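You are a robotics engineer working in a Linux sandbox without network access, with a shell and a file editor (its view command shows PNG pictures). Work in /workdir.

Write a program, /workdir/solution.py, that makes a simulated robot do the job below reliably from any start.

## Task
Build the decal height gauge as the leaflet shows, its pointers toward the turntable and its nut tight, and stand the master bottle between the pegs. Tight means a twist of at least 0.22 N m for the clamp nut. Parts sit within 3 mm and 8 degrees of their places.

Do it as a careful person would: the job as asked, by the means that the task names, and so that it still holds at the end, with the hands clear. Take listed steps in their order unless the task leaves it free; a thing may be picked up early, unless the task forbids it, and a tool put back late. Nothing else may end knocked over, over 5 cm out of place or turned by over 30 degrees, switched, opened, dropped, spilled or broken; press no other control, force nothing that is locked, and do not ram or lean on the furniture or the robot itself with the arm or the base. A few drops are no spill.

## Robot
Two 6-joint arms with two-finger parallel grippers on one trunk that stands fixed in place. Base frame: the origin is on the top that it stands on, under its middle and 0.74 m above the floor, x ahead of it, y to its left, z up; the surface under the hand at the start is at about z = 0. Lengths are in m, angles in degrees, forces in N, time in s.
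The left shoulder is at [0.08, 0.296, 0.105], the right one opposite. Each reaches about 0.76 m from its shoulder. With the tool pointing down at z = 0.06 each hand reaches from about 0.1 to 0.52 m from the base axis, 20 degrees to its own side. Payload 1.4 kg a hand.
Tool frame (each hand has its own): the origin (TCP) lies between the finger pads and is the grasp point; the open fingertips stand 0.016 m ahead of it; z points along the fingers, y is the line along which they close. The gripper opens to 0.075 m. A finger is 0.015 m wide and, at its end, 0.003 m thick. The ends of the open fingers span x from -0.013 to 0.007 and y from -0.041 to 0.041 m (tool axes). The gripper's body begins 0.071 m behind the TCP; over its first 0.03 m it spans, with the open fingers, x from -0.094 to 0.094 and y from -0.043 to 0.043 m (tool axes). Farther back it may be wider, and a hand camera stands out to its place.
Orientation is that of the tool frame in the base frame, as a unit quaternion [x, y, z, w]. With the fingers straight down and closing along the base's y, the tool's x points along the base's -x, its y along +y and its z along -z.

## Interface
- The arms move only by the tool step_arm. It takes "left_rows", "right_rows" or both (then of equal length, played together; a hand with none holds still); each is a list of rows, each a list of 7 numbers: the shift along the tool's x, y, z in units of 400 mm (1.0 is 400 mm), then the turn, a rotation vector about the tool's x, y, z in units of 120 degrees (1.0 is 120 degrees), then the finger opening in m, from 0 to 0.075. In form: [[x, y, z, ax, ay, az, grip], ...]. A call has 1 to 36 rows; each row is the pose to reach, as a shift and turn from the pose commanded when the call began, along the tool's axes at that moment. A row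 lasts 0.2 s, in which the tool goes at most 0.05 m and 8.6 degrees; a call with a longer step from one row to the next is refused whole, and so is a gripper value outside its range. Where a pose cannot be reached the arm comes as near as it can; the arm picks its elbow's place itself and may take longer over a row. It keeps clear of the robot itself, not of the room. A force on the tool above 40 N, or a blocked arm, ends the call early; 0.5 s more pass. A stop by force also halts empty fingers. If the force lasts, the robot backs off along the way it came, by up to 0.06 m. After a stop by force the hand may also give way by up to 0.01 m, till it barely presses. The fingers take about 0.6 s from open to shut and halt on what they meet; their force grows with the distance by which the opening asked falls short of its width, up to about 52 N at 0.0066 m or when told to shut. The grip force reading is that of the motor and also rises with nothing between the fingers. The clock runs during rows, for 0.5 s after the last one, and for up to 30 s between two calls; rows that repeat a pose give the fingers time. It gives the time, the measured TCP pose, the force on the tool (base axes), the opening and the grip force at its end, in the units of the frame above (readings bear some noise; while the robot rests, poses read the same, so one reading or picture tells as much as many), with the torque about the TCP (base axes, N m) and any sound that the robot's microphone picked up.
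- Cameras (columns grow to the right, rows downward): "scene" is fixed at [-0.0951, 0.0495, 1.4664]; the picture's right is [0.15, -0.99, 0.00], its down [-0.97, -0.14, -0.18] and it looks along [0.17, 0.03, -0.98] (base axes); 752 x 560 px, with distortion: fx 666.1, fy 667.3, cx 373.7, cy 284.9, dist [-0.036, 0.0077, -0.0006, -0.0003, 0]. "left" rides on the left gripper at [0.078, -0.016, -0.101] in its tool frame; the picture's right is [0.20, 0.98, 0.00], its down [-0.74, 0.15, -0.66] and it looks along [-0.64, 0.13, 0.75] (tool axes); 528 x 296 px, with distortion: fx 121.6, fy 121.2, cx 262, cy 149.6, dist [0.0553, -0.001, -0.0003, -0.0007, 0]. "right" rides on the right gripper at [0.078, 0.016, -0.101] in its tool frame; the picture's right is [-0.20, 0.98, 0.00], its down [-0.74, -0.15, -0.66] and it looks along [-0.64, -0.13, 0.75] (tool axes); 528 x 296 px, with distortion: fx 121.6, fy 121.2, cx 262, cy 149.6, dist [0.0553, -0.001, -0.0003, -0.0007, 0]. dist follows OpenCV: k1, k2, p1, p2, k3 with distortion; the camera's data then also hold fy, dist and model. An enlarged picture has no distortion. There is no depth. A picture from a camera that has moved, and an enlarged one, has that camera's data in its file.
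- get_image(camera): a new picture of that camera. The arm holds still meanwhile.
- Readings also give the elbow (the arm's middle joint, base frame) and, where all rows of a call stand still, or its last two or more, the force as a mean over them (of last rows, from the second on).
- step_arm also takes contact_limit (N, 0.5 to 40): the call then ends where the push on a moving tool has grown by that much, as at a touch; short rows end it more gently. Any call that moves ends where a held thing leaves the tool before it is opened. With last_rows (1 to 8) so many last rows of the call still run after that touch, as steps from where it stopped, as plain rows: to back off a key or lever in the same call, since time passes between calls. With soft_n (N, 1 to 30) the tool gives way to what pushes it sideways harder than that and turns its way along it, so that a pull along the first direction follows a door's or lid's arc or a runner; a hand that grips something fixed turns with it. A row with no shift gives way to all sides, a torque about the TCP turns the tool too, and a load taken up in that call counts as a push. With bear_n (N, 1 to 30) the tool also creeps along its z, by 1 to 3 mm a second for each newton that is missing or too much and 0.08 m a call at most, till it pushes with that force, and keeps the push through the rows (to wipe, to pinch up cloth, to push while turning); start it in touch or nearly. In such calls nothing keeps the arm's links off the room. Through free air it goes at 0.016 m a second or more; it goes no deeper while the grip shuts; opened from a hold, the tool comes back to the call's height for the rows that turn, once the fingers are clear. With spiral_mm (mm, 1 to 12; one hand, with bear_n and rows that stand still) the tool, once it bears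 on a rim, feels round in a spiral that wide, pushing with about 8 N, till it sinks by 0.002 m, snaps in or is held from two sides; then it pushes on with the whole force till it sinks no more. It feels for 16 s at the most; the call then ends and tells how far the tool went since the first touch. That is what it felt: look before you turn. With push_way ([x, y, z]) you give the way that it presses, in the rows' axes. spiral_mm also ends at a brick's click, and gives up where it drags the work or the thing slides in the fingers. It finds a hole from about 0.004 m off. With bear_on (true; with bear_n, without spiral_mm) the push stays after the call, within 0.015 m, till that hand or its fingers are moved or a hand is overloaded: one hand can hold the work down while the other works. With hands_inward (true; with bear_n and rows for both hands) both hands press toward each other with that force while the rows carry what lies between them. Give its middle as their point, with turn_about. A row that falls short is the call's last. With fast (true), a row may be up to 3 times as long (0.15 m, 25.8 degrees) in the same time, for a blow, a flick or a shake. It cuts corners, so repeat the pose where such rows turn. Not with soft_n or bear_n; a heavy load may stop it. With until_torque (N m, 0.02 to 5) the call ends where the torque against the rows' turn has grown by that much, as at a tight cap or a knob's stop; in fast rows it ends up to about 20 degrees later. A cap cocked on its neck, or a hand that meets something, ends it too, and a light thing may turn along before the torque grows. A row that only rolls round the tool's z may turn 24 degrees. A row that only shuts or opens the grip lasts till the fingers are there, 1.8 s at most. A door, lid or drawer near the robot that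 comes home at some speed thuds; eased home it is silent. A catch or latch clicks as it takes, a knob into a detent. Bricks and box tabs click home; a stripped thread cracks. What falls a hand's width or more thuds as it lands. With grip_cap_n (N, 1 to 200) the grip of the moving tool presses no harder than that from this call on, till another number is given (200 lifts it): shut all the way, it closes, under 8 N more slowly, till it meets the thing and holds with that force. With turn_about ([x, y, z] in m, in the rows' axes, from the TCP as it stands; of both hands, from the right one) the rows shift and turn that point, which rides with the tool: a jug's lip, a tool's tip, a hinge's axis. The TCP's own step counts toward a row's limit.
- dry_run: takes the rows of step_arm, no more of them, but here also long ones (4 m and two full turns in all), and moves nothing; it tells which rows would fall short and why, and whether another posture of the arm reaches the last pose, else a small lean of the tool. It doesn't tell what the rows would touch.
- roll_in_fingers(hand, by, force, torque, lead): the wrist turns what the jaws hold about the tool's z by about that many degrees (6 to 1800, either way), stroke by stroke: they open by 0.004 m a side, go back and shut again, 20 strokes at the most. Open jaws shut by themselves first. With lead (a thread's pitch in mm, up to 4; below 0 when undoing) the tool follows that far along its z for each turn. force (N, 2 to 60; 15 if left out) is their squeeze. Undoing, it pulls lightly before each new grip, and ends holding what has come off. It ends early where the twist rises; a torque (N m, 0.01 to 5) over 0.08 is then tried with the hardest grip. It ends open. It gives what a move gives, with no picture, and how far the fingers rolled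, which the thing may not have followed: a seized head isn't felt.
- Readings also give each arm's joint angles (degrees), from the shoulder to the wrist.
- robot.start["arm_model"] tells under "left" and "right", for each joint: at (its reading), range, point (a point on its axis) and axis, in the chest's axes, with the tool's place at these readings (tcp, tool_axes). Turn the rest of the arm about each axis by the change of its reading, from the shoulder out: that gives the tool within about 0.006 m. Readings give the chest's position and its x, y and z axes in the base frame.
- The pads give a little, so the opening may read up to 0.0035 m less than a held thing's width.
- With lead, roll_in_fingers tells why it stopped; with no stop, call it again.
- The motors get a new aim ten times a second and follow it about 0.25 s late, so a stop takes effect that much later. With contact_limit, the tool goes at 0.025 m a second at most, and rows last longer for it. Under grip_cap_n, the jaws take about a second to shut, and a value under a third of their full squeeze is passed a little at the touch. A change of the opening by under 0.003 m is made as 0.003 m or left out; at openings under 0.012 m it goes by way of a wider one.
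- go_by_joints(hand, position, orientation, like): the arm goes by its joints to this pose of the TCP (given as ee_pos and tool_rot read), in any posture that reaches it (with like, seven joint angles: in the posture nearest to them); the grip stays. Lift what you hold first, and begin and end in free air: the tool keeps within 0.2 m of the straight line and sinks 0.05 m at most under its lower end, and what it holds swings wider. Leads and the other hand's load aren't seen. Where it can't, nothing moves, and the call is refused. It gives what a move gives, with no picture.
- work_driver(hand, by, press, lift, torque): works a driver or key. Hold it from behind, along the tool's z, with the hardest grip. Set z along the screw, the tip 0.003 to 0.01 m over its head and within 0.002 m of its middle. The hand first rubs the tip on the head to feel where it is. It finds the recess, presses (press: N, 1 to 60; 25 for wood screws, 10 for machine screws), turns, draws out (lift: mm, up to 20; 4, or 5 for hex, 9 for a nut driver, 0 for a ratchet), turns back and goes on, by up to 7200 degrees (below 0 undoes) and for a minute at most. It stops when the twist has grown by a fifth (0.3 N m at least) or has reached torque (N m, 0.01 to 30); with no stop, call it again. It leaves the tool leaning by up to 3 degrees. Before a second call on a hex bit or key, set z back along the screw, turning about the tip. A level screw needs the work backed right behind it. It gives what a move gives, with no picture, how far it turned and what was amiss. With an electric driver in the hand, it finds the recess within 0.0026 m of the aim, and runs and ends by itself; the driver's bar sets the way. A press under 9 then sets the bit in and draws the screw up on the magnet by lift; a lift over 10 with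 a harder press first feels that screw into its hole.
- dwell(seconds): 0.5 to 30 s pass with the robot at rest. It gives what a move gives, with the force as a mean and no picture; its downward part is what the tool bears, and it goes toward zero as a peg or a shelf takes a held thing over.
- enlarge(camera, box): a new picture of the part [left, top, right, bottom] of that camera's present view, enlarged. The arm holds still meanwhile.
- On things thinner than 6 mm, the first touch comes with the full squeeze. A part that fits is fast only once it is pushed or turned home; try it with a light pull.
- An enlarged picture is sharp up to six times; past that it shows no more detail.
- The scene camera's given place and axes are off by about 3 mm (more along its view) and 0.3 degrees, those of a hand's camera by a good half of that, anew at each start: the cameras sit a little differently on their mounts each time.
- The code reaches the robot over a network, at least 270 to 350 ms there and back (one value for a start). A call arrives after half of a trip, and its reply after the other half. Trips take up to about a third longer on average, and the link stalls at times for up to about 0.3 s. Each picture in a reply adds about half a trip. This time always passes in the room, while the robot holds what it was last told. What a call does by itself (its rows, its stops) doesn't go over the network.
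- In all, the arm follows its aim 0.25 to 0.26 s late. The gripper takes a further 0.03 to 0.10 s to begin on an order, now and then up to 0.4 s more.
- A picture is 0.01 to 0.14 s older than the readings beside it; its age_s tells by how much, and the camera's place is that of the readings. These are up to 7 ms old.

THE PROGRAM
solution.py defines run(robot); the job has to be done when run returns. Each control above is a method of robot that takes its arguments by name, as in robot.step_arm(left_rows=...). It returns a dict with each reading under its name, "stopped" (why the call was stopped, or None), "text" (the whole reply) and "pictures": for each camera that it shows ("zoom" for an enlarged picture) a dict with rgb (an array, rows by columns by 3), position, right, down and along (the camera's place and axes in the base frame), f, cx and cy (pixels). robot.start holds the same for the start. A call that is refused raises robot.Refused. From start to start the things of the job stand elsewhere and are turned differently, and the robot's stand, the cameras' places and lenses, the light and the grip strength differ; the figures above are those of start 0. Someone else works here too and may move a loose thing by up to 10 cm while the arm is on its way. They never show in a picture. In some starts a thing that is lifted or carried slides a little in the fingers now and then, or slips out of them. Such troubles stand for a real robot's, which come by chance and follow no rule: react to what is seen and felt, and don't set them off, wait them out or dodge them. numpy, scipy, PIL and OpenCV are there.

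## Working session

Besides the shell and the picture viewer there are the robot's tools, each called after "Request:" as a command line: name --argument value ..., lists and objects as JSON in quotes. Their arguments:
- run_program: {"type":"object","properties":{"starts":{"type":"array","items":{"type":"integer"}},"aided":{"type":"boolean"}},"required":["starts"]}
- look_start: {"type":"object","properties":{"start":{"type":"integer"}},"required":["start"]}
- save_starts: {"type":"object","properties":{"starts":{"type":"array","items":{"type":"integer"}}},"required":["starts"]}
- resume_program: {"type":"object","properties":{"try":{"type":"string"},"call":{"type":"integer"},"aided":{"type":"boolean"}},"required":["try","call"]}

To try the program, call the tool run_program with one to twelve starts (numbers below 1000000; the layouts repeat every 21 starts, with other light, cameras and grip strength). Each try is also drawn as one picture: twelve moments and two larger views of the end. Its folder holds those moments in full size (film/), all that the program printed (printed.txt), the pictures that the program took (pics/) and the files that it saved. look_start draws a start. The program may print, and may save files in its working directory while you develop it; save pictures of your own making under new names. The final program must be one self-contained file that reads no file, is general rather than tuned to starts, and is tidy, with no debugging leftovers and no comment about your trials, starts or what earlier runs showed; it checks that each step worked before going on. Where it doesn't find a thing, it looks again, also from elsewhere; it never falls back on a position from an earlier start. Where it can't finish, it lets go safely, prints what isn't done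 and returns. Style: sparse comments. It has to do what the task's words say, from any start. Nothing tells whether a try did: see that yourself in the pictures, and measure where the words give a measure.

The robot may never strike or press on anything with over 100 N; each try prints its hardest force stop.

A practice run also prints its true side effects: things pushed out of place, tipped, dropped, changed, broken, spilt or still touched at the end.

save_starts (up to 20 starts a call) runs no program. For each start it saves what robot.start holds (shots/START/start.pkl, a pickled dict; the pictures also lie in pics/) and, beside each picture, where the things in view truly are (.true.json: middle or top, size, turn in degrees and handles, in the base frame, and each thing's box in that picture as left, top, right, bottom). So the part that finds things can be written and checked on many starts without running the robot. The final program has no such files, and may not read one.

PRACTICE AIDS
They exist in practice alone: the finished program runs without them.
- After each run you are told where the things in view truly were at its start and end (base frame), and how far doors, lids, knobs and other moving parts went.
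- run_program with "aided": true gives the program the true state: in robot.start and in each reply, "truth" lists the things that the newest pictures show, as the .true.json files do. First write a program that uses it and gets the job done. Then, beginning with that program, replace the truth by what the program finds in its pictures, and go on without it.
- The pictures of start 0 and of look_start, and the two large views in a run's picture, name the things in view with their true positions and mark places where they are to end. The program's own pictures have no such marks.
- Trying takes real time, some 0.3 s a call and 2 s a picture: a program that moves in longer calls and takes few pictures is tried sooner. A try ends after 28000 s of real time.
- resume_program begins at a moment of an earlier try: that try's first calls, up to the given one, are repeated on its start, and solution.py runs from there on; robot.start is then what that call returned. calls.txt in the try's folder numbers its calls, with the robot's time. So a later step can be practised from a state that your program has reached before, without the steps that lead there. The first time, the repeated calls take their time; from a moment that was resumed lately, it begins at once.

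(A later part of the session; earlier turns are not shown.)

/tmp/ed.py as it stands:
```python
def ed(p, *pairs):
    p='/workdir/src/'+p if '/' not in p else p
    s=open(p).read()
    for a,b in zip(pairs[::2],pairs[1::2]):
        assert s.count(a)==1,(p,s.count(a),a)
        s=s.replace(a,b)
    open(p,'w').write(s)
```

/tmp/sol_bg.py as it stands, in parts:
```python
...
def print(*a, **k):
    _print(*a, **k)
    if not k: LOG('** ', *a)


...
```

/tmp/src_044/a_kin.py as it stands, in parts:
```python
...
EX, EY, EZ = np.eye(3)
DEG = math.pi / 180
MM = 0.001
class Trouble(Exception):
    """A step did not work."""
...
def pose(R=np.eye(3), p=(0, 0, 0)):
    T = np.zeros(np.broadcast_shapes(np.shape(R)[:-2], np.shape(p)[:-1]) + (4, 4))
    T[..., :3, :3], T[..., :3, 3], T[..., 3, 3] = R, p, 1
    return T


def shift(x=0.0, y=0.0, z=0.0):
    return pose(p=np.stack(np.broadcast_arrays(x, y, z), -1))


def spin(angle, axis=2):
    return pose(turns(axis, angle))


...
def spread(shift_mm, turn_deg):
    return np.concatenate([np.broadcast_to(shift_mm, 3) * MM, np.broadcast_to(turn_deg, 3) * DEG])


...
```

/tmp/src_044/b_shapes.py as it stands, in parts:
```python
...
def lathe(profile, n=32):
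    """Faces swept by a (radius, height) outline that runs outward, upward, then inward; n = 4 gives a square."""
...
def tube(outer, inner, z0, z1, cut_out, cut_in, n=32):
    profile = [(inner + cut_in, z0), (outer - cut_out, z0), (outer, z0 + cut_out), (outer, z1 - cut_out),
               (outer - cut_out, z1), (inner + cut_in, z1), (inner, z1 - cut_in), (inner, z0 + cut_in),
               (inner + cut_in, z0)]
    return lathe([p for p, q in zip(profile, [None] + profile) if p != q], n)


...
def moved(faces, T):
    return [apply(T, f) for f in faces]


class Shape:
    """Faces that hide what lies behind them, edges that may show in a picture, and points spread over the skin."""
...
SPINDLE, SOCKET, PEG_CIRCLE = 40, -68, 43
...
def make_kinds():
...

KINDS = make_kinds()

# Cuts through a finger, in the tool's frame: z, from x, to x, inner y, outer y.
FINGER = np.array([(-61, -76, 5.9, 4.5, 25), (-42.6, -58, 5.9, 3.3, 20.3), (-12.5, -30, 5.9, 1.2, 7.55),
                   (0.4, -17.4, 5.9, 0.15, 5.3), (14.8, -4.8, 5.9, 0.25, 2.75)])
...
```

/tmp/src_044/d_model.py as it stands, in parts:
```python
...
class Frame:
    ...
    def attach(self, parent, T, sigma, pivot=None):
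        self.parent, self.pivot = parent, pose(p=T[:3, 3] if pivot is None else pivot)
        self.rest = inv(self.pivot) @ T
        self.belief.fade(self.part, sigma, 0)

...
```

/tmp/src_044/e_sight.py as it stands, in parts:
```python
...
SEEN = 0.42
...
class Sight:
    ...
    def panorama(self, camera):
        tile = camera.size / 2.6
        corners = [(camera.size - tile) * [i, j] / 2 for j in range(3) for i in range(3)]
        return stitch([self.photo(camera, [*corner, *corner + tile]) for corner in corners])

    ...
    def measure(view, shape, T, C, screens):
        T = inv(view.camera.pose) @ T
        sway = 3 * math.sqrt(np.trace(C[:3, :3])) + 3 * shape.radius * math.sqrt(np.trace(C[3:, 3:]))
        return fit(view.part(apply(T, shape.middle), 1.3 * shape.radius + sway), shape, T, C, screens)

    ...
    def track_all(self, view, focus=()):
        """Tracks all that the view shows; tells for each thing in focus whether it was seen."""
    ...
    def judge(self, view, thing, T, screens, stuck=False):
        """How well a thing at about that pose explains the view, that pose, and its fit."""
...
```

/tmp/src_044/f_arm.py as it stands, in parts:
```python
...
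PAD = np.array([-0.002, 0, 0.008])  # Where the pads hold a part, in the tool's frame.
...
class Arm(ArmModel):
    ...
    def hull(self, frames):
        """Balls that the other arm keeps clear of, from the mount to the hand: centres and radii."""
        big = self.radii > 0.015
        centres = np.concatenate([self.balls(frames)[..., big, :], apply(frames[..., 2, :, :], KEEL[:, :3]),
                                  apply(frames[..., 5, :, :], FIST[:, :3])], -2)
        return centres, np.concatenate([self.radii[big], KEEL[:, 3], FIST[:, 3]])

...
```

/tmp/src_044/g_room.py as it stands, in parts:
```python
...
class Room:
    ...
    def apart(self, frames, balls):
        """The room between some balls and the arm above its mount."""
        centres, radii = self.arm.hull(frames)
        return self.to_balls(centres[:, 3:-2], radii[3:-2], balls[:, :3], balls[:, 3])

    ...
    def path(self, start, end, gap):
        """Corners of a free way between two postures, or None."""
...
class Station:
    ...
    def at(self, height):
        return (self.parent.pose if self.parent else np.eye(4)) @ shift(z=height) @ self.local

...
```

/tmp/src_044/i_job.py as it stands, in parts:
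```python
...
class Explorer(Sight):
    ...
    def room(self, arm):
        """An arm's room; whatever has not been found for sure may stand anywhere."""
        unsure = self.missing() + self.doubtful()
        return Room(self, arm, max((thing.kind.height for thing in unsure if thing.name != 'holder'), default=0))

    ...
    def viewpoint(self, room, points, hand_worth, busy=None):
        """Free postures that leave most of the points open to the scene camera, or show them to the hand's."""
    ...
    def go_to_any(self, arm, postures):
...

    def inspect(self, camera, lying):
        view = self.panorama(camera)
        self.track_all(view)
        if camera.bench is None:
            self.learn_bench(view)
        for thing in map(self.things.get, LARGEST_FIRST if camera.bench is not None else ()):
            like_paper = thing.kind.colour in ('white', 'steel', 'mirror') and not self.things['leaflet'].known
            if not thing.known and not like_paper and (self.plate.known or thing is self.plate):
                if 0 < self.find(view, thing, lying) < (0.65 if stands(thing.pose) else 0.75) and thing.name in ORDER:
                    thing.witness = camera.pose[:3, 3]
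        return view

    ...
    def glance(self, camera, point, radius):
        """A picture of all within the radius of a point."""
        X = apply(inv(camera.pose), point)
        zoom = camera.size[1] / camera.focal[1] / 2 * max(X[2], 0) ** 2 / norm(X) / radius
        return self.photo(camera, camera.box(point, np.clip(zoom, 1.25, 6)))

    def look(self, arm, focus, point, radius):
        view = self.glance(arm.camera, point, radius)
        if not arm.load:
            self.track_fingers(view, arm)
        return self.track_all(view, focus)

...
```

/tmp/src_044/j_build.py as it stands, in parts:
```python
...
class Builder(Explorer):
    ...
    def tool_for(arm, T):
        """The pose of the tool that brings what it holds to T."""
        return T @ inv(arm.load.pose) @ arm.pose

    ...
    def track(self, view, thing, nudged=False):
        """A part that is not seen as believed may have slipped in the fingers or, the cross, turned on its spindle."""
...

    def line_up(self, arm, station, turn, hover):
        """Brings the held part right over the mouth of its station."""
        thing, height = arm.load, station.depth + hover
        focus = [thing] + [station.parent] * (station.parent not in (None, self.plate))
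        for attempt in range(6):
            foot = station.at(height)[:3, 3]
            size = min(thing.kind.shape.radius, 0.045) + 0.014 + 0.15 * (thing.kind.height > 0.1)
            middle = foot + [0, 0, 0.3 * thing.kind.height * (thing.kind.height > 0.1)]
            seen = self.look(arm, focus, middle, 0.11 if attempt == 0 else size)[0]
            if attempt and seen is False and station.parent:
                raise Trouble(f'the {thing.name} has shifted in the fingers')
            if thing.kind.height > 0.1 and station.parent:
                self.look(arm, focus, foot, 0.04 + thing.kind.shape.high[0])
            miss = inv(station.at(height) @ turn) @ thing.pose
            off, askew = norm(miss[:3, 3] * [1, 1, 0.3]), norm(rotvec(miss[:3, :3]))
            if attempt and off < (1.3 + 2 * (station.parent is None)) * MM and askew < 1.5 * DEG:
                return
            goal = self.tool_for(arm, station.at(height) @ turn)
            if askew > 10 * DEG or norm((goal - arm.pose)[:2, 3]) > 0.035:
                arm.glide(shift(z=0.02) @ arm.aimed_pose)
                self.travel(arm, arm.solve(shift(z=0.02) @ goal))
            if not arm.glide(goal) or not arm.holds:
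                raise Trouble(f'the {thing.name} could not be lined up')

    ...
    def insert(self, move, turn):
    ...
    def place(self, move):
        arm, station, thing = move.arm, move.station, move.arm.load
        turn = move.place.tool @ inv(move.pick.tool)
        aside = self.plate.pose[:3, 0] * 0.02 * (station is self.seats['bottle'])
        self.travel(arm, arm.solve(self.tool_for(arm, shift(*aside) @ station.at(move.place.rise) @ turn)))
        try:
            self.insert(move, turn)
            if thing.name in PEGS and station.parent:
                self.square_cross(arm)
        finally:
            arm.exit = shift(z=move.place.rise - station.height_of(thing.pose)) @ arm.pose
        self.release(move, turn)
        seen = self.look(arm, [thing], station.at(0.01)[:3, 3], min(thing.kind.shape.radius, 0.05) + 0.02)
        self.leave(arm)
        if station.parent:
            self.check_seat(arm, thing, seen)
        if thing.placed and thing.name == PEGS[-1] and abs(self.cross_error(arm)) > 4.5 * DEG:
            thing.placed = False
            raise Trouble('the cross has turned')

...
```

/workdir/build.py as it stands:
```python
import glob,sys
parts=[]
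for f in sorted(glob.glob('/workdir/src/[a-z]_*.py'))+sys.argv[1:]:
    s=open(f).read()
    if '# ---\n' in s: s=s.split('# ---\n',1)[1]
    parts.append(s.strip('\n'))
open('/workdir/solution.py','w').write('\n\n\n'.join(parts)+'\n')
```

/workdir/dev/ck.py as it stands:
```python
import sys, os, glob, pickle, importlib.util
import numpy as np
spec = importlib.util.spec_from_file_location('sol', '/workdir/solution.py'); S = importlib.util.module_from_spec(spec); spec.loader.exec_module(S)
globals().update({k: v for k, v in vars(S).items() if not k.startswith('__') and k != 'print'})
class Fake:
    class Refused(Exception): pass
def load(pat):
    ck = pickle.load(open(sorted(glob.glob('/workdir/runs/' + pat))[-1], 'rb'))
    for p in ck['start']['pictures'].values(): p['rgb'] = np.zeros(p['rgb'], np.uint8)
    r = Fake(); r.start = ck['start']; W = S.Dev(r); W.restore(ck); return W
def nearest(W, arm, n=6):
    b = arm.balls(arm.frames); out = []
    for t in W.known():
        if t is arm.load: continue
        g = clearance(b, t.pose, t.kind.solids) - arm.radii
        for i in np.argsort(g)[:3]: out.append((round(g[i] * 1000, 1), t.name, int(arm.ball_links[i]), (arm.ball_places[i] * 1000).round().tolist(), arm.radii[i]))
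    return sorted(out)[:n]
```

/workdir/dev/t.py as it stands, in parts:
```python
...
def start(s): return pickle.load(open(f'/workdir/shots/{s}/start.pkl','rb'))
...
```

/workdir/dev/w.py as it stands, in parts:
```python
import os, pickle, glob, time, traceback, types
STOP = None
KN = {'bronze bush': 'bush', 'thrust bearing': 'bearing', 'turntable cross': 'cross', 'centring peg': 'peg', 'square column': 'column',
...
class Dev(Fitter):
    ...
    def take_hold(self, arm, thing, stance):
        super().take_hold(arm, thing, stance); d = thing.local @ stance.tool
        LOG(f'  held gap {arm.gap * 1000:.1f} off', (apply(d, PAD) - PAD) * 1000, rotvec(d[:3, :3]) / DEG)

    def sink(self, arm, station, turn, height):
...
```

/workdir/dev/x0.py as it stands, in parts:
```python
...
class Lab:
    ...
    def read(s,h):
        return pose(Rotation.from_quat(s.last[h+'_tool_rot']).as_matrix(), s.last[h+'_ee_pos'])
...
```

```bash
cd /workdir; awk '/== column/{f=1} f' runs/045_start2043/log.txt | cut -c1-230 | head -90; ls runs/045_start2043/ck_*; ls runs/042_start2022/ck_*; cat dev/colvis.py
```

```text
 355  743.6 == column
 356  743.6     see scene z2.8   0.1s
 357  743.6     see scene z2.7 plate 0.82/0.5  0.1s
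 357  743.6   planned in 0.6s
 358  750.5   travel left [  8.7  26.2 -22.8  69.1  -2.2   0.9] 0.0s
 358  750.5  pick column right grip 0 tilt 47 slant 0 cost 1.8 short 0 
 360  755.9   travel right [ 20.5 -35.   21.9  57.3  22.4 -12.9] 0.0s
 361  755.9     see right z1.5 plate 0.81/0.9; column 0.74/0.4 e=[-6.  -4.2 -0.2]y-0.6t0 fing [0.72, 0.76] 0.4s
 362  755.9     see right z2.5 plate 0.84/0.9; column 0.69/0.4 e=[-5.8 -4.2 -0.2]y-0.5t0 fing [0.9, 0.92] 0.5s
 363  761.9    glide err [-0.3  1.3  0.8] 0.3 pay 0.0 droop [ 0.1  0.2  0.2 -0.1 -0.   0. ] F [-0.6, -0.3, -1.5]
 364  767.6    glide err [-0.4 -0.3  0.6] 0.2 pay 0.0 droop [ 0.1  0.1  0.1  0.  -0.  -0. ] F [1.2, 0.2, 0.8]
 365  767.6     see right z3.2 plate 0.79/0.4 fing [0.78, 0.77] 0.1s
 366  771.9    glide err [-0.4 -0.5  0.3] 0.1 pay 0.0 droop [ 0.1  0.1  0.1  0.  -0.  -0. ] F [-0.3, -0.4, 0.2]
 367  773.4   held gap 11.8 off [-0.1  0.   0.7] [0.  0.1 0. ]
 368  779.3    glide err [-2.7 -3.1 -5.1] 1.5 pay 2.0 droop [ 0.   0.1  0.2  0.1 -0.  -0. ] F [0.7, 1.3, -2.6]
 369  782.6   travel right [ 59.7  16.8 -25.4  50.9  -7.8  18.1] 0.1s
 370  782.6     see right z1.3 plate 0.92/0.2; column 0.77/0.7 e=[-6.8 -5.4  4.4]y-0.8t0  0.4s
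 371  782.6     see right z2.0 plate 0.92/0.2; column 0.79/0.7 e=[-7.  -5.7  4.2]y-0.9t0  0.4s
 372  789.6    glide err [-0.8 -1.  -3.2] 0.8 pay 2.3 droop [0.  0.1 0.2 0.1 0.  0. ] F [0.7, -0.4, -3.3]
 373  789.6     see right z1.3 plate 0.90/0.3; column 0.77/0.8 e=[-7.  -5.   4.6]y-0.2t0  0.3s
 374  789.6     see right z2.1 plate 0.90/0.3; column 0.84/0.6 e=[-6.8 -5.1  4.3]y-0.3t0  0.5s
 375  795.5    glide err [-0.1 -0.3 -1.2] 0.5 pay 2.6 droop [-0.   0.2  0.   0.2  0.1  0. ] F [0.5, -0.3, -2.5]
 376  795.5     see right z1.3 plate 0.93/0.3; column 0.78/0.7 e=[-6.  -5.1  4.8]y-1.3t0  0.3s
 377  795.5     see right z2.1 plate 0.91/0.3; column 0.82/0.6 e=[-6.1 -5.3  4.7]y-1.3t0  0.3s
 378  801.3    glide err [1.1 1.3 3.3] 0.7 pay 2.3 droop [-0.   0.2 -0.   0.2  0.1  0. ] F [-0.4, -0.4, -3.2]
 379  801.3     see right z1.3 plate 0.93/0.3; column 0.80/0.7 e=[-7.9 -6.4  6.1]y-1.8t1  0.3s
 380  801.3     see right z2.0 plate 0.93/0.3; column 0.83/0.6 e=[-8.5 -6.7  6.4]y-2.2t1  0.5s
 381  807.2    glide err [0.6 0.9 1.9] 0.4 pay 2.2 droop [-0.   0.2 -0.1  0.2  0.1  0.1] F [-0.8, 0.6, -2.7]
 382  807.2     see right z1.3 plate 0.93/0.2; column 0.80/0.7 e=[-6.1 -3.8  7.3]y-1.5t2  0.3s
 383  807.2     see right z1.9 plate 0.94/0.2; column 0.83/0.7 e=[-6.1 -4.9  7.3]y-1.6t2  0.4s
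 384  813.1    glide err [-0.3  0.5  2.4] 0.5 pay 2.0 droop [-0.   0.2 -0.1  0.2  0.1  0.1] F [0.1, -0.8, -2.6]
 385  813.1     see right z1.3 plate 0.93/0.2; column 0.82/0.7 e=[-6.  -4.1  7.3]y-2.1t2  0.3s
 386  813.1     see right z1.9 plate 0.94/0.2; column 0.83/0.6 e=[-6.1 -4.2  7.2]y-2.1t2  0.4s
 387  818.9    glide err [-1.   0.6  2. ] 0.4 pay 1.8 droop [ 0.   0.1 -0.1  0.2  0.1  0.1] F [-2.0, -1.5, -4.3]
 392  841.0   sink to 13.0: from [ 0.7  1.4 25. ] [ 0.1 -0.3  0.3] got [ 8.2  0.1 24.6] [ 0.3 -1.8 -0.1] False F [0.4, 0.5, 0.3]
 394  844.7     see right z1.3 plate 0.94/0.2; column 0.79/0.7 e=[-4.8 -3.3  7.5]y-2.3t3  0.3s
 395  844.7     see right z1.8 plate 0.94/0.2; column 0.79/0.7 e=[-4.7 -3.3  7.4]y-2.4t3  0.4s
 396  850.6    glide err [ 1.5 -0.2 -1.3] 0.1 pay 1.7 droop [-0.   0.2 -0.   0.1  0.2  0. ] F [0.5, 0.8, -2.1]
 397  850.6     see right z1.3 plate 0.94/0.2; column 0.81/0.7 e=[-6.9 -5.7  7.6]y-2.2t2  0.4s
 398  850.6     see right z1.9 plate 0.94/0.2; column 0.85/0.6 e=[-6.8 -5.6  7.4]y-2.3t2  0.4s
 403  874.9   sink to 13.0: from [ 0.9 -0.4 25.5] [ 0.  -0.  -0.1] got [ 9.1  1.4 24.5] [ 0.4 -2.1  0.1] False F [-0.9, -1.8, -2.3]
 405  878.8     see right z1.3 plate 0.95/0.2; column 0.79/0.7 e=[-5.3 -3.5  7.5]y-2.0t3  0.3s
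 406  878.8     see right z1.8 plate 0.94/0.2; column 0.83/0.7 e=[-5.2 -3.5  6.5]y-2.0t3  0.3s
 407  884.5    glide err [-0.8 -1.1 -6.7] 1.2 pay 2.2 droop [-0.   0.3  0.   0.1  0.2  0. ] F [0.4, 0.6, -2.7]
 408  884.5     see right z1.3 plate 0.93/0.3; column 0.80/0.7 e=[-8.1 -6.8  6.8]y-2.1t1  0.3s
 409  884.5     see right z2.1 plate 0.92/0.3; column 0.86/0.6 e=[-8.  -6.9  6.7]y-2.1t1  0.4s
 410  890.3    glide err [-0.8 -0.3 -2.9] 0.4 pay 2.2 droop [-0.   0.3  0.1  0.1  0.2  0.1] F [-1.2, -3.4, -5.6]
 411  890.3     see right z1.3 plate 0.93/0.2; column 0.81/0.7 e=[-6.4 -4.8  7.1]y-2.1t1  0.3s
 412  890.3     see right z2.0 plate 0.93/0.2; column 0.83/0.6 e=[-6.4 -5.9  7.2]y-2.1t1  0.5s
 413  896.1    glide err [-0.9 -0.1  0.4] 0.1 pay 2.3 droop [0.  0.3 0.1 0.1 0.2 0.1] F [0.5, 0.0, -2.0]
 414  896.1     see right z1.3 plate 0.92/0.2; column 0.81/0.7 e=[-6.6 -5.3  7.5]y-2.2t2  0.4s
 415  896.1     see right z1.9 plate 0.93/0.2; column 0.83/0.6 e=[-6.5 -5.5  7.3]y-2.2t2  0.4s
 420  920.2   sink to 13.0: from [-1.   0.2 31.4] [-0.1  0.1 -0.1] got [ 7.7  1.5 24.8] [ 0.5 -1.9 -0.1] False F [-0.5, -3.8, -4.6]
 421  924.3 **  the column does not go home
 423  931.7   travel right [ 54.8 -30.4  22.   46.2   8.1   3.4] 0.0s
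 424  931.7     see right z1.3 plate 0.83/0.7; column 0.76/0.7 e=[-6.4 -7.2  6.4]y-2.5t2  0.3s
 425  938.2    glide err [ 0.1 -1.   2.5] 0.4 pay 2.4 droop [-0.   0.1 -0.   0.2  0.2  0.1] F [-0.1, -1.3, -3.8]
 426  938.2     see right z1.3 plate 0.86/0.7; column 0.76/0.7 e=[-5.9 -5.3  5.8]y-3.3t2  0.4s
 427  942.3   sink to -1.0: from [-0.2 -0.3  5.8] [-0.  -0.5 -0.3] got [ 7.6 -0.9  5.7] [-0.1 -1.5 -0.2] True F [1.0, 0.9, -0.9]
 429  943.8     see right z1.3 plate 0.84/0.7; column 0.86/0.6 e=[-7.4 -6.8  0.1]y-3.4t1 fing [0.84, 0.77] 0.4s
 431  947.4     see scene z2.7 plate 0.87/0.5  0.1s
 432  947.4     see scene z2.7 plate 0.81/0.8  0.1s
 432  947.4   planned in 0.4s
 433  953.2   travel right [ -3.4 -21.6 -17.3  44.9   1.7   7. ] 0.0s
 433  953.2  pick column left grip 1 tilt 35 slant 0 cost 1.2 short 0 
 434  958.1   travel left [-68.3   8.8 -17.3  73.6  18.3 -33.3] 0.1s
 435  958.1     see left z1.8 plate 0.77/0.6; column 0.69/0.9 e=[-6.4 -6.8  0.3]y-2.4t0 fing [0.86, 0.97] 0.5s
 436  958.1     see left z2.9 plate 0.84/0.2; column 0.65/0.6 e=[-6.4 -6.7  0.3]y-2.0t0  0.1s
 437  963.9    glide err [-2.1  0.3 -0.9] 0.3 pay 0.0 droop [ 0.   0.1  0.3 -0.1 -0.   0. ] F [0.1, 1.1, -1.3]
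 438  970.3    glide err [-0.4 -0.6  0.1] 0.3 pay 0.0 droop [ 0.   0.2  0.2 -0.  -0.1  0. ] F [0.6, -2.1, 0.9]
 439  970.3     see left z3.2 plate 0.82/0.1 fing [0.87, 0.75] 0.1s
 440  974.4    glide err [-0.9  1.5 -0.7] 0.1 pay 0.0 droop [ 0.   0.2  0.2 -0.  -0.1  0. ] F [-0.5, 1.2, -0.7]
 441  978.5    glide err [-0.9  0.6 -0.3] 0.2 pay 0.0 droop [-0.   0.1  0.3 -0.  -0.1  0.1] F [0.0, -0.7, -0.1]
 442  980.1   held gap 11.8 off [-0.9 -0.   0.3] [ 0. -0.  0.]
 443  986.3    glide err [-1.3  1.3 -4.1] 1.0 pay 1.7 droop [-0.   0.2  0.3  0.  -0.2  0. ] F [-0.5, 2.3, -4.6]
 444  989.2   travel left [-30.2  -4.8  -5.   69.4  -9.7  12.1] 0.0s
 445  989.2     see left z1.5 plate 0.81/0.4; column 0.53/0.8 e=[-15.2   3.   48. ]y-2.3t2  0.5s
 446  989.2     see left z2.9 plate 0.80/0.3; column 0.42/0.6 e=[-16.5   4.2  38.1]y-2.3t2  1.1s
 447  997.6    glide err [ 13.  -10.3  28.9] 7.1 pay 0.4 droop [-0.   0.2  0.3  0.  -0.2  0. ] F [1.0, -0.7, 4.4]
 448  997.6     see left z1.3 plate 0.87/0.1; column 0.49/0.9 e=[  8.7 -15.3  37.4]y-0.7t7  0.4s
 449  997.6     see left z1.4 plate 0.88/0.1; column 0.48/0.8 e=[  7.7 -14.3  37.7]y-0.7t7  0.4s
 450 1003.6    glide err [12.7 -9.7 30.2] 7.4 pay 0.4 droop [-0.   0.2  0.3  0.  -0.2  0. ] F [1.0, -0.2, 4.0]
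 451 1003.6     see left z1.3 plate 0.74/0.0; column 0.44/0.8 e=[ 17.9 -24.6  39.1]y-0.7t7  0.4s
 452 1003.6     see left z1.3 plate 0.78/0.0; column 0.45/0.8 e=[ 17.6 -24.2  39.4]y-0.8t7  0.3s
 453 1009.4    glide err [13.5 -9.8 30.8] 7.6 pay 0.4 droop [-0.   0.2  0.3  0.  -0.2  0. ] F [-0.5, -0.8, 3.0]
 454 1009.4     see left z1.3 column 0.46/0.8 e=[ 19.  -24.5  39.7]y0.2t8  0.3s
 455 1009.4     see left z1.3 column 0.45/0.8 e=[ 18.7 -24.2  39.8]y0.1t8  0.3s
 456 1015.0    glide err [13.8 -9.4 31.6] 7.7 pay 0.4 droop [-0.   0.2  0.3  0.  -0.2  0. ] F [-0.1, -1.8, 3.6]
 457 1015.0     see left z1.3 column 0.46/0.8 e=[ 19.2 -25.3  40.2]y0.1t8  0.3s
 458 1015.0     see left z1.3 column 0.44/0.8 e=[ 19.  -25.1  40.3]y0.0t8  0.3s
runs/045_start2043/ck_0077_bush.pkl
runs/045_start2043/ck_0100_bearing.pkl
runs/045_start2043/ck_0187_cross.pkl
runs/045_start2043/ck_0246_peg_1.pkl
runs/045_start2043/ck_0271_peg_2.pkl
runs/045_start2043/ck_0298_peg_3.pkl
runs/045_start2043/ck_0324_peg_4.pkl
runs/045_start2043/ck_0355_column.pkl
runs/045_start2043/ck_0943_end.pkl
runs/042_start2022/ck_0077_bush.pkl
runs/042_start2022/ck_0099_bearing.pkl
runs/042_start2022/ck_0153_cross.pkl
runs/042_start2022/ck_0192_peg_1.pkl
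runs/042_start2022/ck_0220_peg_2.pkl
runs/042_start2022/ck_0247_peg_3.pkl
runs/042_start2022/ck_0272_peg_4.pkl
runs/042_start2022/ck_0301_column.pkl
runs/042_start2022/ck_0416_yellow_spacer.pkl
runs/042_start2022/ck_0441_yellow_pointer.pkl
runs/042_start2022/ck_0465_green_spacer.pkl
runs/042_start2022/ck_0495_green_pointer.pkl
runs/042_start2022/ck_0519_orange_spacer.pkl
runs/042_start2022/ck_0544_orange_pointer.pkl
runs/042_start2022/ck_0586_purple_spacer.pkl
runs/042_start2022/ck_0610_purple_pointer.pkl
runs/042_start2022/ck_0636_washer.pkl
runs/042_start2022/ck_0661_nut.pkl
runs/042_start2022/ck_0681_clamp.pkl
runs/042_start2022/ck_0751_bottle.pkl
runs/042_start2022/ck_0801_end.pkl
from ck import *
import types
def one(d):
    W=load(d+'/ck_*column*'); col=W.things['column']; seat=W.seats['column']
    mv=[]
    with open('/workdir/runs/'+d+'/moves.pkl','rb') as f:
        while True:
            try: mv.append(pickle.load(f))
            except Exception: break
    L=open('/workdir/runs/'+d+'/log.txt').read().split('== column')[1].split('\n')
    n=[int(l.split()[0]) for l in L if 'sink to 13' in l][0]
    n=max(int(l.split()[0]) for l in L if 'see' in l and int(l.split()[0])<n and ' column 0' in l)
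    for a in W.arms:
        m=[m for m in mv if m['hand']==a.hand and m['n']<=n][-1]; a.q=m['q']
        if m['held']: arm=a
    W.settle(col, seat.at(0.025), 1); out=[]
    pts=apply(col.pose, [(15e-3*np.cos(a),15e-3*np.sin(a),0.024) for a in np.arange(24)*np.pi/12])
    for cam in (W.scene, arm.other.camera):
        v=types.SimpleNamespace(camera=cam); X=apply(inv(cam.pose),pts); s=W.screens(v,col)
        x=X.mean(0); out.append(f'{(~s.hide(X)).mean():.1f} ang {np.degrees(np.arctan2(x[:2],x[2])).round()} d {norm(x):.2f}')
    # watcher
    room=W.room(arm.other); busy=np.column_stack(arm.hull(arm.frames))
    P=apply(col.pose,[(0,0,z) for z in (0,0.02,0.04)])
    q=W.viewpoint(room,P,10.0,busy)
    for k in q[:1]:
        arm.other.q=k-arm.other.belief.x[arm.other.zeros]; cam=arm.other.camera
        v=types.SimpleNamespace(camera=cam); X=apply(inv(cam.pose),pts); s=W.screens(v,col)
        x=X.mean(0); out.append(f'{(~s.hide(X)).mean():.1f} ang {np.degrees(np.arctan2(x[:2],x[2])).round()} d {norm(x):.2f}')
    return d[4:], out
for d in sorted(glob.glob('/workdir/runs/04[125]_*')):
    if glob.glob(d+'/ck_*column*'): print(*one(os.path.basename(d)), flush=True)
```

```bash
cd /workdir; cat > /tmp/e1.py <<'EOF'
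import sys; sys.path.insert(0,'/tmp')
from ed import ed
ed('b_shapes.py', """KINDS = make_kinds()
""", """KINDS = make_kinds()
POSTS = Shape(moved(lathe([(0, 12), (6, 12), (6, 32.4), (4.4, 34), (0, 34)], 24), shift(SPINDLE)),
              moved(tube(18, 8.3, 12, 32, 0, 1.2, 4), shift(SOCKET)))
""")
ed('i_job.py', """    def inspect(self, camera, lying):
        view = self.panorama(camera)
        self.track_all(view)
""", """    def check_way_round(self, view):
        \"\"\"The plate's outline fits both ways round; only its spindle and its socket tell them apart.\"\"\"
        plate, C = self.plate, np.diag(np.square(spread(1.5, 0.5)))
        fits = [self.measure(view, POSTS, plate.pose @ spin(turn), C, self.screens(view, plate)) for turn in (0, math.pi)]
        if all(fits) and (fits[1].score - fits[0].score) * min(found.share for found in fits) > 0.2:
            plate.rest = plate.rest @ spin(math.pi)

    def inspect(self, camera, lying):
        view = self.panorama(camera)
        self.track_all(view)
        if self.plate.known and not self.things['bush'].placed:
            self.check_way_round(view)
""")
ed('j_build.py', """    def line_up(self, arm, station, turn, hover):
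""", """    def watch(self, arm, focus, radius):
        \"\"\"How far the column has slid in the fingers shows only from the side, to the other hand's camera.\"\"\"
        column = arm.load
        view = self.glance(arm.other.camera, column.pose[:3, 3] + 0.01 * EZ, radius)
        self.track_all(view, focus)
        tries, screens = column.local @ shift(z=np.arange(7, -71, -7) * MM), self.screens(view, column)
        scores = [self.judge(view, column, arm.fingers.pose @ local, screens, True).score for local in tries]
        if max(scores) > max(scores[1] + 0.06, SEEN):
            column.attach(arm.fingers, tries[np.argmax(scores)], spread((3, 0.2, 3), (0.4, 2, 0.4)), PAD)
            self.track(view, column, True)

    def line_up(self, arm, station, turn, hover):
""", """            seen = self.look(arm, focus, middle, 0.11 if attempt == 0 else size)[0]
""", """            for radius in (0.2, 0.07)[bool(attempt):] if thing.name == 'column' else ():
                self.watch(arm, focus, radius)
            seen = self.look(arm, focus, middle, 0.11 if attempt == 0 else size)[0]
""", """                return
            goal = self.tool_for(arm, station.at(height) @ turn)
""", """                return
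            if attempt == 5 and station.parent and (off > 6 * MM or askew > 4 * DEG):
                raise Trouble(f'the {thing.name} does not come over its seat')
            goal = self.tool_for(arm, station.at(height) @ turn)
""", """        try:
            self.insert(move, turn)
""", """        if thing.name == 'column':
            points = station.at(np.array([0.02, 0.04, 0.06]))[:, :3, 3]
            self.go_to_any(arm.other, self.viewpoint(self.room(arm.other), points, 10.0, np.column_stack(arm.hull(arm.frames))))
        try:
            self.insert(move, turn)
""")
EOF
python /tmp/e1.py; cat /tmp/ed.py; sed -n 1,80p src/a_kin.py
```

```text
def ed(p, *pairs):
    p='/workdir/src/'+p if '/' not in p else p
    s=open(p).read()
    for a,b in zip(pairs[::2],pairs[1::2]):
        assert s.count(a)==1,(p,s.count(a),a)
        s=s.replace(a,b)
    open(p,'w').write(s)
"""Builds the decal height gauge and stands the master bottle on its turntable."""
import itertools
import math
from collections import namedtuple

import cv2
import numpy as np
from scipy.spatial.transform import Rotation

EX, EY, EZ = np.eye(3)
DEG = math.pi / 180
MM = 0.001


class Trouble(Exception):
    """A step did not work."""


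class Defeat(Exception):
    """Trying again is of no use."""


# Geometry. Most of it takes single values and stacks of them alike.

def turns(axis, angle):
    c, s = np.cos(angle), np.sin(angle)
    R = np.zeros(np.shape(angle) + (3, 3))
    i, j = (axis + 1) % 3, (axis + 2) % 3
    R[..., axis, axis] = 1
    R[..., i, i] = R[..., j, j] = c
    R[..., j, i], R[..., i, j] = s, -s
    return R


def pose(R=np.eye(3), p=(0, 0, 0)):
    T = np.zeros(np.broadcast_shapes(np.shape(R)[:-2], np.shape(p)[:-1]) + (4, 4))
    T[..., :3, :3], T[..., :3, 3], T[..., 3, 3] = R, p, 1
    return T


def shift(x=0.0, y=0.0, z=0.0):
    return pose(p=np.stack(np.broadcast_arrays(x, y, z), -1))


def spin(angle, axis=2):
    return pose(turns(axis, angle))


def inv(T):
    R = np.swapaxes(T[..., :3, :3], -1, -2)
    return pose(R, -(R @ T[..., :3, 3:])[..., 0])


def apply(T, P):
    return np.asarray(P) @ np.swapaxes(T[..., :3, :3], -1, -2) + (T[:3, 3] if T.ndim == 2 else T[..., None, :3, 3])


def rot(v):
    return cv2.Rodrigues(np.array(v, float))[0]


def rotvec(R):
    v = np.array([R[2, 1] - R[1, 2], R[0, 2] - R[2, 0], R[1, 0] - R[0, 1]]) / 2
    s = norm(v)
    return v * math.atan2(s, (R[0, 0] + R[1, 1] + R[2, 2] - 1) / 2) / s if s > 1e-12 else v


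def from_quaternion(q):
    v = np.array(q[:3], float)
    return rot(v * 2 * math.atan2(norm(v), q[3]) / max(norm(v), 1e-12))


def twist(x):
    return pose(rot(x[3:]), x[:3])


def screw(T):
    """Carries a small motion (shift, turn) out of the frame T into the frame that T is given in."""
    A = np.zeros((6, 6))
    A[:3, :3] = A[3:, 3:] = T[:3, :3]
```

```bash
cd /workdir; cat > /tmp/e2.py <<'EOF'
import sys; sys.path.insert(0,'/tmp')
from ed import ed
ed('j_build.py', """    def watch(self, arm, focus, radius):
""", """    def watch(self, arm, radius):
""", """column.pose[:3, 3] + 0.01 * EZ, radius)
        self.track_all(view, focus)
""", """column.pose[:3, 3] + 0.04 * EZ, radius)
        self.track_all(view, [column])
""", """            for radius in (0.2, 0.07)[bool(attempt):] if thing.name == 'column' else ():
                self.watch(arm, focus, radius)
""", """            for radius in (0.2, 0.09)[attempt > 0:] if thing.name == 'column' else ():
                self.watch(arm, radius)
""")
EOF
python /tmp/e2.py; python build.py dev/w.py; echo '045_start2043/ck_0355*' > resume.txt; sed -i "s/^STOP = None/STOP = 'yellow spacer'/" solution.py; grep -n "^STOP" solution.py; grep -n "def fit" -A60 src/c_vision.py | grep -n share
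```

```text
2480:STOP = 'yellow spacer'
26:280-    return Fit(motion, H, pull, float(score), outline.share, len(J))
```

Request:
resume_program --try "045_start2043" --call 355 --aided true

```text
start 2043: the program ran to its end; ended at 855 s after 49 calls; force stops 0; side effects: none; picture: runs/046_start2043/film.png
truly, at the start (base frame, m): bronze bush middle [0.291, 0.256, 0.011], turned -42.0 degrees; thrust bearing middle [0.762, 0.505, 0.006], turned -115.0 degrees; turntable cross middle [0.745, 0.197, 0.007], turned 76.0 degrees; centring peg middle [0.695, 0.369, 0.017], turned -135.0 degrees; centring peg middle [0.663, 0.338, 0.017], turned -135.0 degrees; centring peg middle [0.631, 0.306, 0.017], turned -135.0 degrees; centring peg middle [0.561, 0.263, 0.014], turned 71.0 degrees; square column middle [0.267, -0.161, 0.103], turned 140.0 degrees; yellow spacer middle [0.445, 0.01, 0.008], turned 118.0 degrees; yellow pointer middle [0.176, 0.013, 0.006], turned 136.0 degrees; green spacer middle [0.271, -0.028, 0.014], turned 43.0 degrees; green pointer middle [0.093, -0.102, 0.006], turned 108.0 degrees; orange spacer middle [0.02, -0.142, 0.023], turned -88.0 degrees; orange pointer middle [0.196, 0.113, 0.006], turned 112.0 degrees; purple spacer middle [0.063, 0.127, 0.01], turned 81.0 degrees; purple pointer middle [0.152, -0.047, 0.006], turned -63.0 degrees
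truly, at the end (base frame, m): bronze bush middle [0.399, 0.194, 0.023], turned -44.0 degrees; thrust bearing middle [0.399, 0.194, 0.018], turned 179.0 degrees; turntable cross middle [0.398, 0.194, 0.03], turned 45.0 degrees; centring peg middle [0.399, 0.236, 0.039], turned -149.0 degrees; centring peg middle [0.356, 0.193, 0.039], turned -150.0 degrees; centring peg middle [0.399, 0.151, 0.039], turned -166.0 degrees; centring peg middle [0.442, 0.193, 0.039], turned 42.0 degrees; square column middle [0.323, 0.118, 0.116], turned 136.0 degrees; yellow spacer middle [0.445, 0.01, 0.008], turned 118.0 degrees; yellow pointer middle [0.176, 0.013, 0.006], turned 136.0 degrees; green spacer middle [0.271, -0.028, 0.014], turned 43.0 degrees; green pointer middle [0.093, -0.102, 0.006], turned 108.0 degrees; orange spacer middle [0.02, -0.142, 0.023], turned -88.0 degrees; orange pointer middle [0.196, 0.113, 0.006], turned 112.0 degrees; purple spacer middle [0.063, 0.127, 0.01], turned 81.0 degrees; purple pointer middle [0.152, -0.047, 0.006], turned -63.0 degrees
Trouble('dev stop')
```

```bash
cd /workdir; cut -c1-230 runs/046_start2043/log.txt | head -70; ls runs/046_start2043/ov | head -40
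```

```text
 355  744.7 == column
 356  744.7     see scene z2.8   0.1s
 357  744.7     see scene z2.7 plate 0.81/0.5  0.1s
 357  744.7   planned in 0.6s
 359  750.5   travel left [ 7.3 20.1 -8.1 48.9 -2.3  0.9] 0.0s
 359  750.5  pick column right grip 0 tilt 47 slant 0 cost 1.8 short 0 
 361  755.9   travel right [ 20.7 -34.7  21.5  57.6  22.7 -13.1] 0.0s
 362  755.9     see right z1.5 plate 0.81/0.9; column 0.76/0.4 e=[-6.  -4.2 -0.2]y-0.5t0 fing [0.71, 0.74] 0.4s
 363  755.9     see right z2.5 plate 0.80/0.9; column 0.67/0.4 e=[-5.8 -4.2 -0.2]y-0.4t0 fing [0.97, 0.9] 0.4s
 364  761.7    glide err [0.4 0.5 1.3] 0.5 pay 0.0 droop [ 0.1  0.1  0.2 -0.1 -0.1  0. ] F [-0.5, 0.8, 0.0]
 365  767.6    glide err [-0.8 -0.3  0.5] 0.2 pay 0.0 droop [ 0.1  0.1  0.1  0.  -0.1  0. ] F [-0.2, 0.3, 0.1]
 366  767.6     see right z3.2 plate 0.78/0.4 fing [0.78, 0.78] 0.1s
 367  771.8    glide err [-0.6 -0.2 -0.2] 0.1 pay 0.0 droop [ 0.1  0.1  0.1  0.  -0.1  0. ] F [-0.3, 0.7, -0.9]
 368  773.2   held gap 11.8 off [-0.4  0.   0.3] [0.  0.1 0. ]
 369  778.9    glide err [-2.6 -2.6 -6. ] 1.6 pay 2.0 droop [-0.   0.1  0.2  0.1 -0.   0. ] F [0.0, 0.0, -3.5]
 370  782.2   travel right [ 59.7  17.  -25.7  50.8  -7.9  18.1] 0.1s
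 371  786.2   travel left [  7.7 -22.7   4.   62.4   2.3  65.9] 0.0s
 372  786.2     see left z1.3 plate 0.78/1.0; column 0.70/0.9 e=[-5.2 -2.3  1.1]y-1.0t0  0.4s
 373  786.2     see left z2.3 plate 0.83/0.7; column 0.78/0.9 e=[-5.  -2.5  1. ]y-1.1t0  0.5s
 374  786.2     see right z1.3 plate 0.93/0.2; column 0.76/0.8 e=[-5.1 -2.6  1.4]y-1.1t0  0.3s
 375  786.2     see right z1.9 plate 0.93/0.2; column 0.78/0.7 e=[-5.  -3.   1.4]y-1.1t0  0.4s
 376  795.7    glide err [-0.5  0.1 -3.3] 0.6 pay 2.2 droop [-0.   0.2  0.2  0.1  0.   0. ] F [0.8, -0.4, -2.0]
 377  795.7     see left z2.3 plate 0.82/0.8; column 0.64/0.9 e=[-5.7 -2.9  3.8]y-1.2t1  0.6s
 378  795.7     see right z1.3 plate 0.93/0.3; column 0.83/0.7 e=[-5.4 -3.5  0.8]y-1.6t1  0.4s
 379  795.7     see right z2.1 plate 0.90/0.3; column 0.84/0.6 e=[-5.7 -4.1  1.2]y-1.7t1  0.4s
 380  803.0    glide err [-0.4  0.2  1.4] 0.1 pay 2.2 droop [-0.   0.2  0.1  0.1  0.   0. ] F [-0.4, 0.6, -2.3]
 381  803.0     see left z2.3 plate 0.83/0.7; column 0.78/0.9 e=[-4.  -3.   0.1]y-1.2t0  0.6s
 382  803.0     see right z1.3 plate 0.92/0.3; column 0.80/0.7 e=[-4.1 -2.6  0.4]y-1.1t0  0.3s
 383  803.0     see right z2.1 plate 0.93/0.3; column 0.83/0.7 e=[-4.1 -2.6  0.5]y-1.2t0  0.4s
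 384  810.0    glide err [-0.8  1.3  1.7] 0.3 pay 2.2 droop [ 0.   0.2 -0.   0.2  0.1  0.1] F [0.2, -0.7, -2.6]
 385  810.0     see left z2.3 plate 0.82/0.7; column 0.78/0.9 e=[-4.1 -2.8  0.5]y-1.1t0  0.6s
 386  810.0     see right z1.3 plate 0.91/0.3; column 0.81/0.7 e=[-4.1 -2.4  0.9]y-1.1t0  0.4s
 387  810.0     see right z2.1 plate 0.92/0.3; column 0.81/0.7 e=[-4.1 -2.6  0.9]y-1.1t0  0.5s
 388  817.4    glide err [-1.4 -0.4 -1.1] 0.3 pay 2.3 droop [0.  0.2 0.1 0.2 0.1 0.1] F [-0.9, -0.7, -2.7]
 389  817.4     see left z2.3 plate 0.82/0.7; column 0.77/0.9 e=[-4.5 -3.7  0.1]y-1.0t0  0.6s
 390  817.4     see right z1.3 plate 0.92/0.3; column 0.80/0.7 e=[-4.8 -2.7  0.9]y-1.0t0  0.4s
 391  817.4     see right z2.1 plate 0.91/0.3; column 0.84/0.6 e=[-4.9 -2.7  0.9]y-0.9t0  0.6s
 392  825.0    glide err [-1.1  0.4  0.1] 0.3 pay 2.3 droop [0.1 0.2 0.1 0.2 0.2 0.1] F [0.0, 1.0, -0.8]
 393  825.0     see left z2.3 plate 0.83/0.7; column 0.78/0.9 e=[-4.5 -2.3  0.9]y-0.9t0  0.7s
 394  825.0     see right z1.3 plate 0.92/0.3; column 0.80/0.7 e=[-4.5 -2.3  1. ]y-0.9t0  0.4s
 395  825.0     see right z2.1 plate 0.92/0.3; column 0.84/0.6 e=[-4.5 -2.6  0.8]y-0.9t0  0.6s
 396  833.0    glide err [-0.4  1.1  1. ] 0.2 pay 2.3 droop [ 0.1  0.2 -0.   0.2  0.2  0.1] F [-0.3, -2.3, -4.1]
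 397  836.5   sink to 13.0: from [ 0.7  1.4 24. ] [ 0.1 -0.1  0.2] got [ 0.1 -0.5  9.4] [ 0.   0.1 -0.1] True F [-1.4, -1.8, -4.2]
 398  840.2   sink to -1.0: from [ 0.1 -0.5  9.4] [ 0.   0.1 -0.1] got [-0.3  0.3 -0. ] [ 0.1 -0.1  0. ] True F [-1.1, -0.5, -2.4]
 400  841.6     see right z1.5 plate 0.87/0.3; column 0.85/0.7 e=[-3.8 -2.9  0.5]y-1.6t0 fing [0.88, 0.83] 0.5s
 402  845.5     see right z1.3 plate 0.92/0.2; column 0.79/0.4 e=[-3.9 -2.9  0.6]y-1.5t0 fing [0.9, 0.89] 0.4s
 402  845.5 == yellow spacer
 402  845.5 Traceback (most recent call last):
  File "solution.py", line 2644, in run
    W.build(); print('DONE')
    ~~~~~~~^^
  File "solution.py", line 2454, in build
    self.fit_part(self.things[name])
    ~~~~~~~~~~~~~^^^^^^^^^^^^^^^^^^^
  File "solution.py", line 2589, in fit_part
    if thing.name == STOP: raise Trouble('dev stop')
                           ^^^^^^^^^^^^^^^^^^^^^^^^^
<run_path>.Trouble: dev stop

 402  845.5 **  Trouble('dev stop')
 403  850.3   travel left [  8.2  27.  -25.   52.3  -1.9   1.3] 0.0s
 404  854.7   travel right [ -1.6 -14.  -11.7  55.9   1.6   6.9] 0.0s
0356.jpg
0357.jpg
0362.jpg
0363.jpg
0366.jpg
0372.jpg
0373.jpg
0374.jpg
0375.jpg
0377.jpg
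0378.jpg
0379.jpg
0381.jpg
0382.jpg
0383.jpg
0385.jpg
0386.jpg
0387.jpg
0389.jpg
0390.jpg
0391.jpg
0393.jpg
0394.jpg
0395.jpg
0400.jpg
0402.jpg
```

```bash
cd /workdir/runs/046_start2043/ov; python -c "
import cv2,numpy as np
ims=[cv2.imread(f'{n:04d}.jpg') for n in (372,373,377,381)]
print([i.shape for i in ims])
ims=[cv2.resize(i,(792,444)) for i in ims]
cv2.imwrite('/tmp/m.png',np.vstack([np.hstack(ims[:2]),np.hstack(ims[2:])]))"
```

```text
[(296, 528, 3), (296, 528, 3), (296, 528, 3), (296, 528, 3)]
```

View /tmp/m.png

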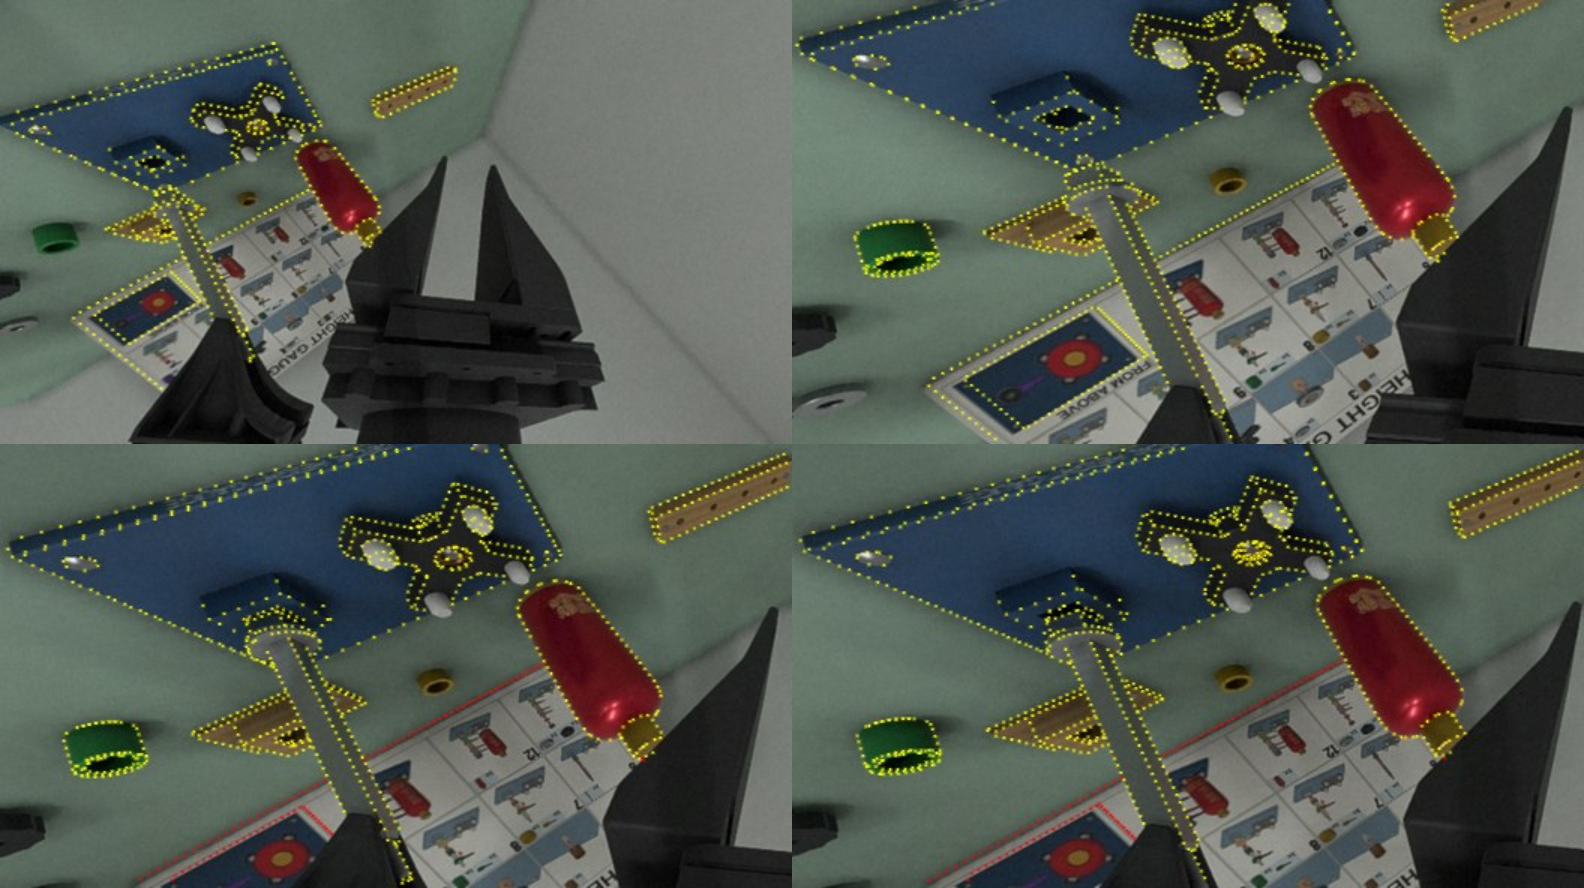

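```bash
cd /workdir; python build.py dev/w.py; echo '042_start2022/ck_0301*' > resume.txt; python - <<'EOF'
s=open('/workdir/solution.py').read()
s=s.replace("if thing.name == STOP:", "if thing.name == ('yellow spacer' if SPY.r.start['time_s'] > 0 else 'bearing'):")
s=s.replace("        super().take_hold(arm, thing, stance); d =", "        super().take_hold(arm, thing, stance)\n        if thing.name == 'column' and not hasattr(self, 'faked'): self.faked = 1; thing.rest = thing.rest @ shift(z=0.03)\n        d =")
open('/workdir/solution.py','w').write(s)
EOF
```

```text
(no output)
```

Request:
resume_program --try "042_start2022" --call 301 --aided true

```text
start 2022: the program ran to its end; ended at 717 s after 43 calls; force stops 1, the hardest at 40 N; side effects: none; picture: runs/047_start2022/film.png
truly, at the start (base frame, m): bronze bush middle [0.291, 0.256, 0.011], turned -42.0 degrees; thrust bearing middle [0.762, 0.505, 0.006], turned -115.0 degrees; turntable cross middle [0.745, 0.197, 0.007], turned 76.0 degrees; centring peg middle [0.695, 0.369, 0.017], turned -135.0 degrees; centring peg middle [0.663, 0.338, 0.017], turned -135.0 degrees; centring peg middle [0.631, 0.306, 0.017], turned -135.0 degrees; centring peg middle [0.561, 0.263, 0.014], turned 71.0 degrees; square column middle [0.267, -0.161, 0.103], turned 140.0 degrees; yellow spacer middle [0.445, 0.01, 0.008], turned 118.0 degrees; yellow pointer middle [0.176, 0.013, 0.006], turned 136.0 degrees; green spacer middle [0.271, -0.028, 0.014], turned 43.0 degrees; green pointer middle [0.093, -0.102, 0.006], turned 108.0 degrees; orange spacer middle [0.02, -0.142, 0.023], turned -88.0 degrees; orange pointer middle [0.196, 0.113, 0.006], turned 112.0 degrees; purple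 spacer middle [0.063, 0.127, 0.01], turned 81.0 degrees; purple pointer middle [0.152, -0.047, 0.006], turned -63.0 degrees
truly, at the end (base frame, m): bronze bush middle [0.4, 0.194, 0.023], turned -22.0 degrees; turntable cross middle [0.4, 0.194, 0.03], turned 46.0 degrees; centring peg middle [0.357, 0.193, 0.039], turned -149.0 degrees; centring peg middle [0.399, 0.236, 0.039], turned -146.0 degrees; centring peg middle [0.4, 0.151, 0.039], turned -165.0 degrees; centring peg middle [0.443, 0.194, 0.039], turned 44.0 degrees; square column middle [0.324, 0.118, 0.116], turned 135.0 degrees; yellow spacer middle [0.445, 0.01, 0.008], turned 118.0 degrees; yellow pointer middle [0.176, 0.013, 0.006], turned 136.0 degrees; green spacer middle [0.271, -0.028, 0.014], turned 43.0 degrees; green pointer middle [0.093, -0.102, 0.006], turned 108.0 degrees; orange spacer middle [0.02, -0.142, 0.023], turned -88.0 degrees; orange pointer middle [0.196, 0.113, 0.006], turned 112.0 degrees; purple spacer middle [0.063, 0.127, 0.01], turned 81.0 degrees; purple pointer middle [0.152, -0.047, 0.006], turned -63.0 degrees; thick washer middle [0.247, -0.24, 0.005], turned 52.0 degrees
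Trouble('dev stop')
```

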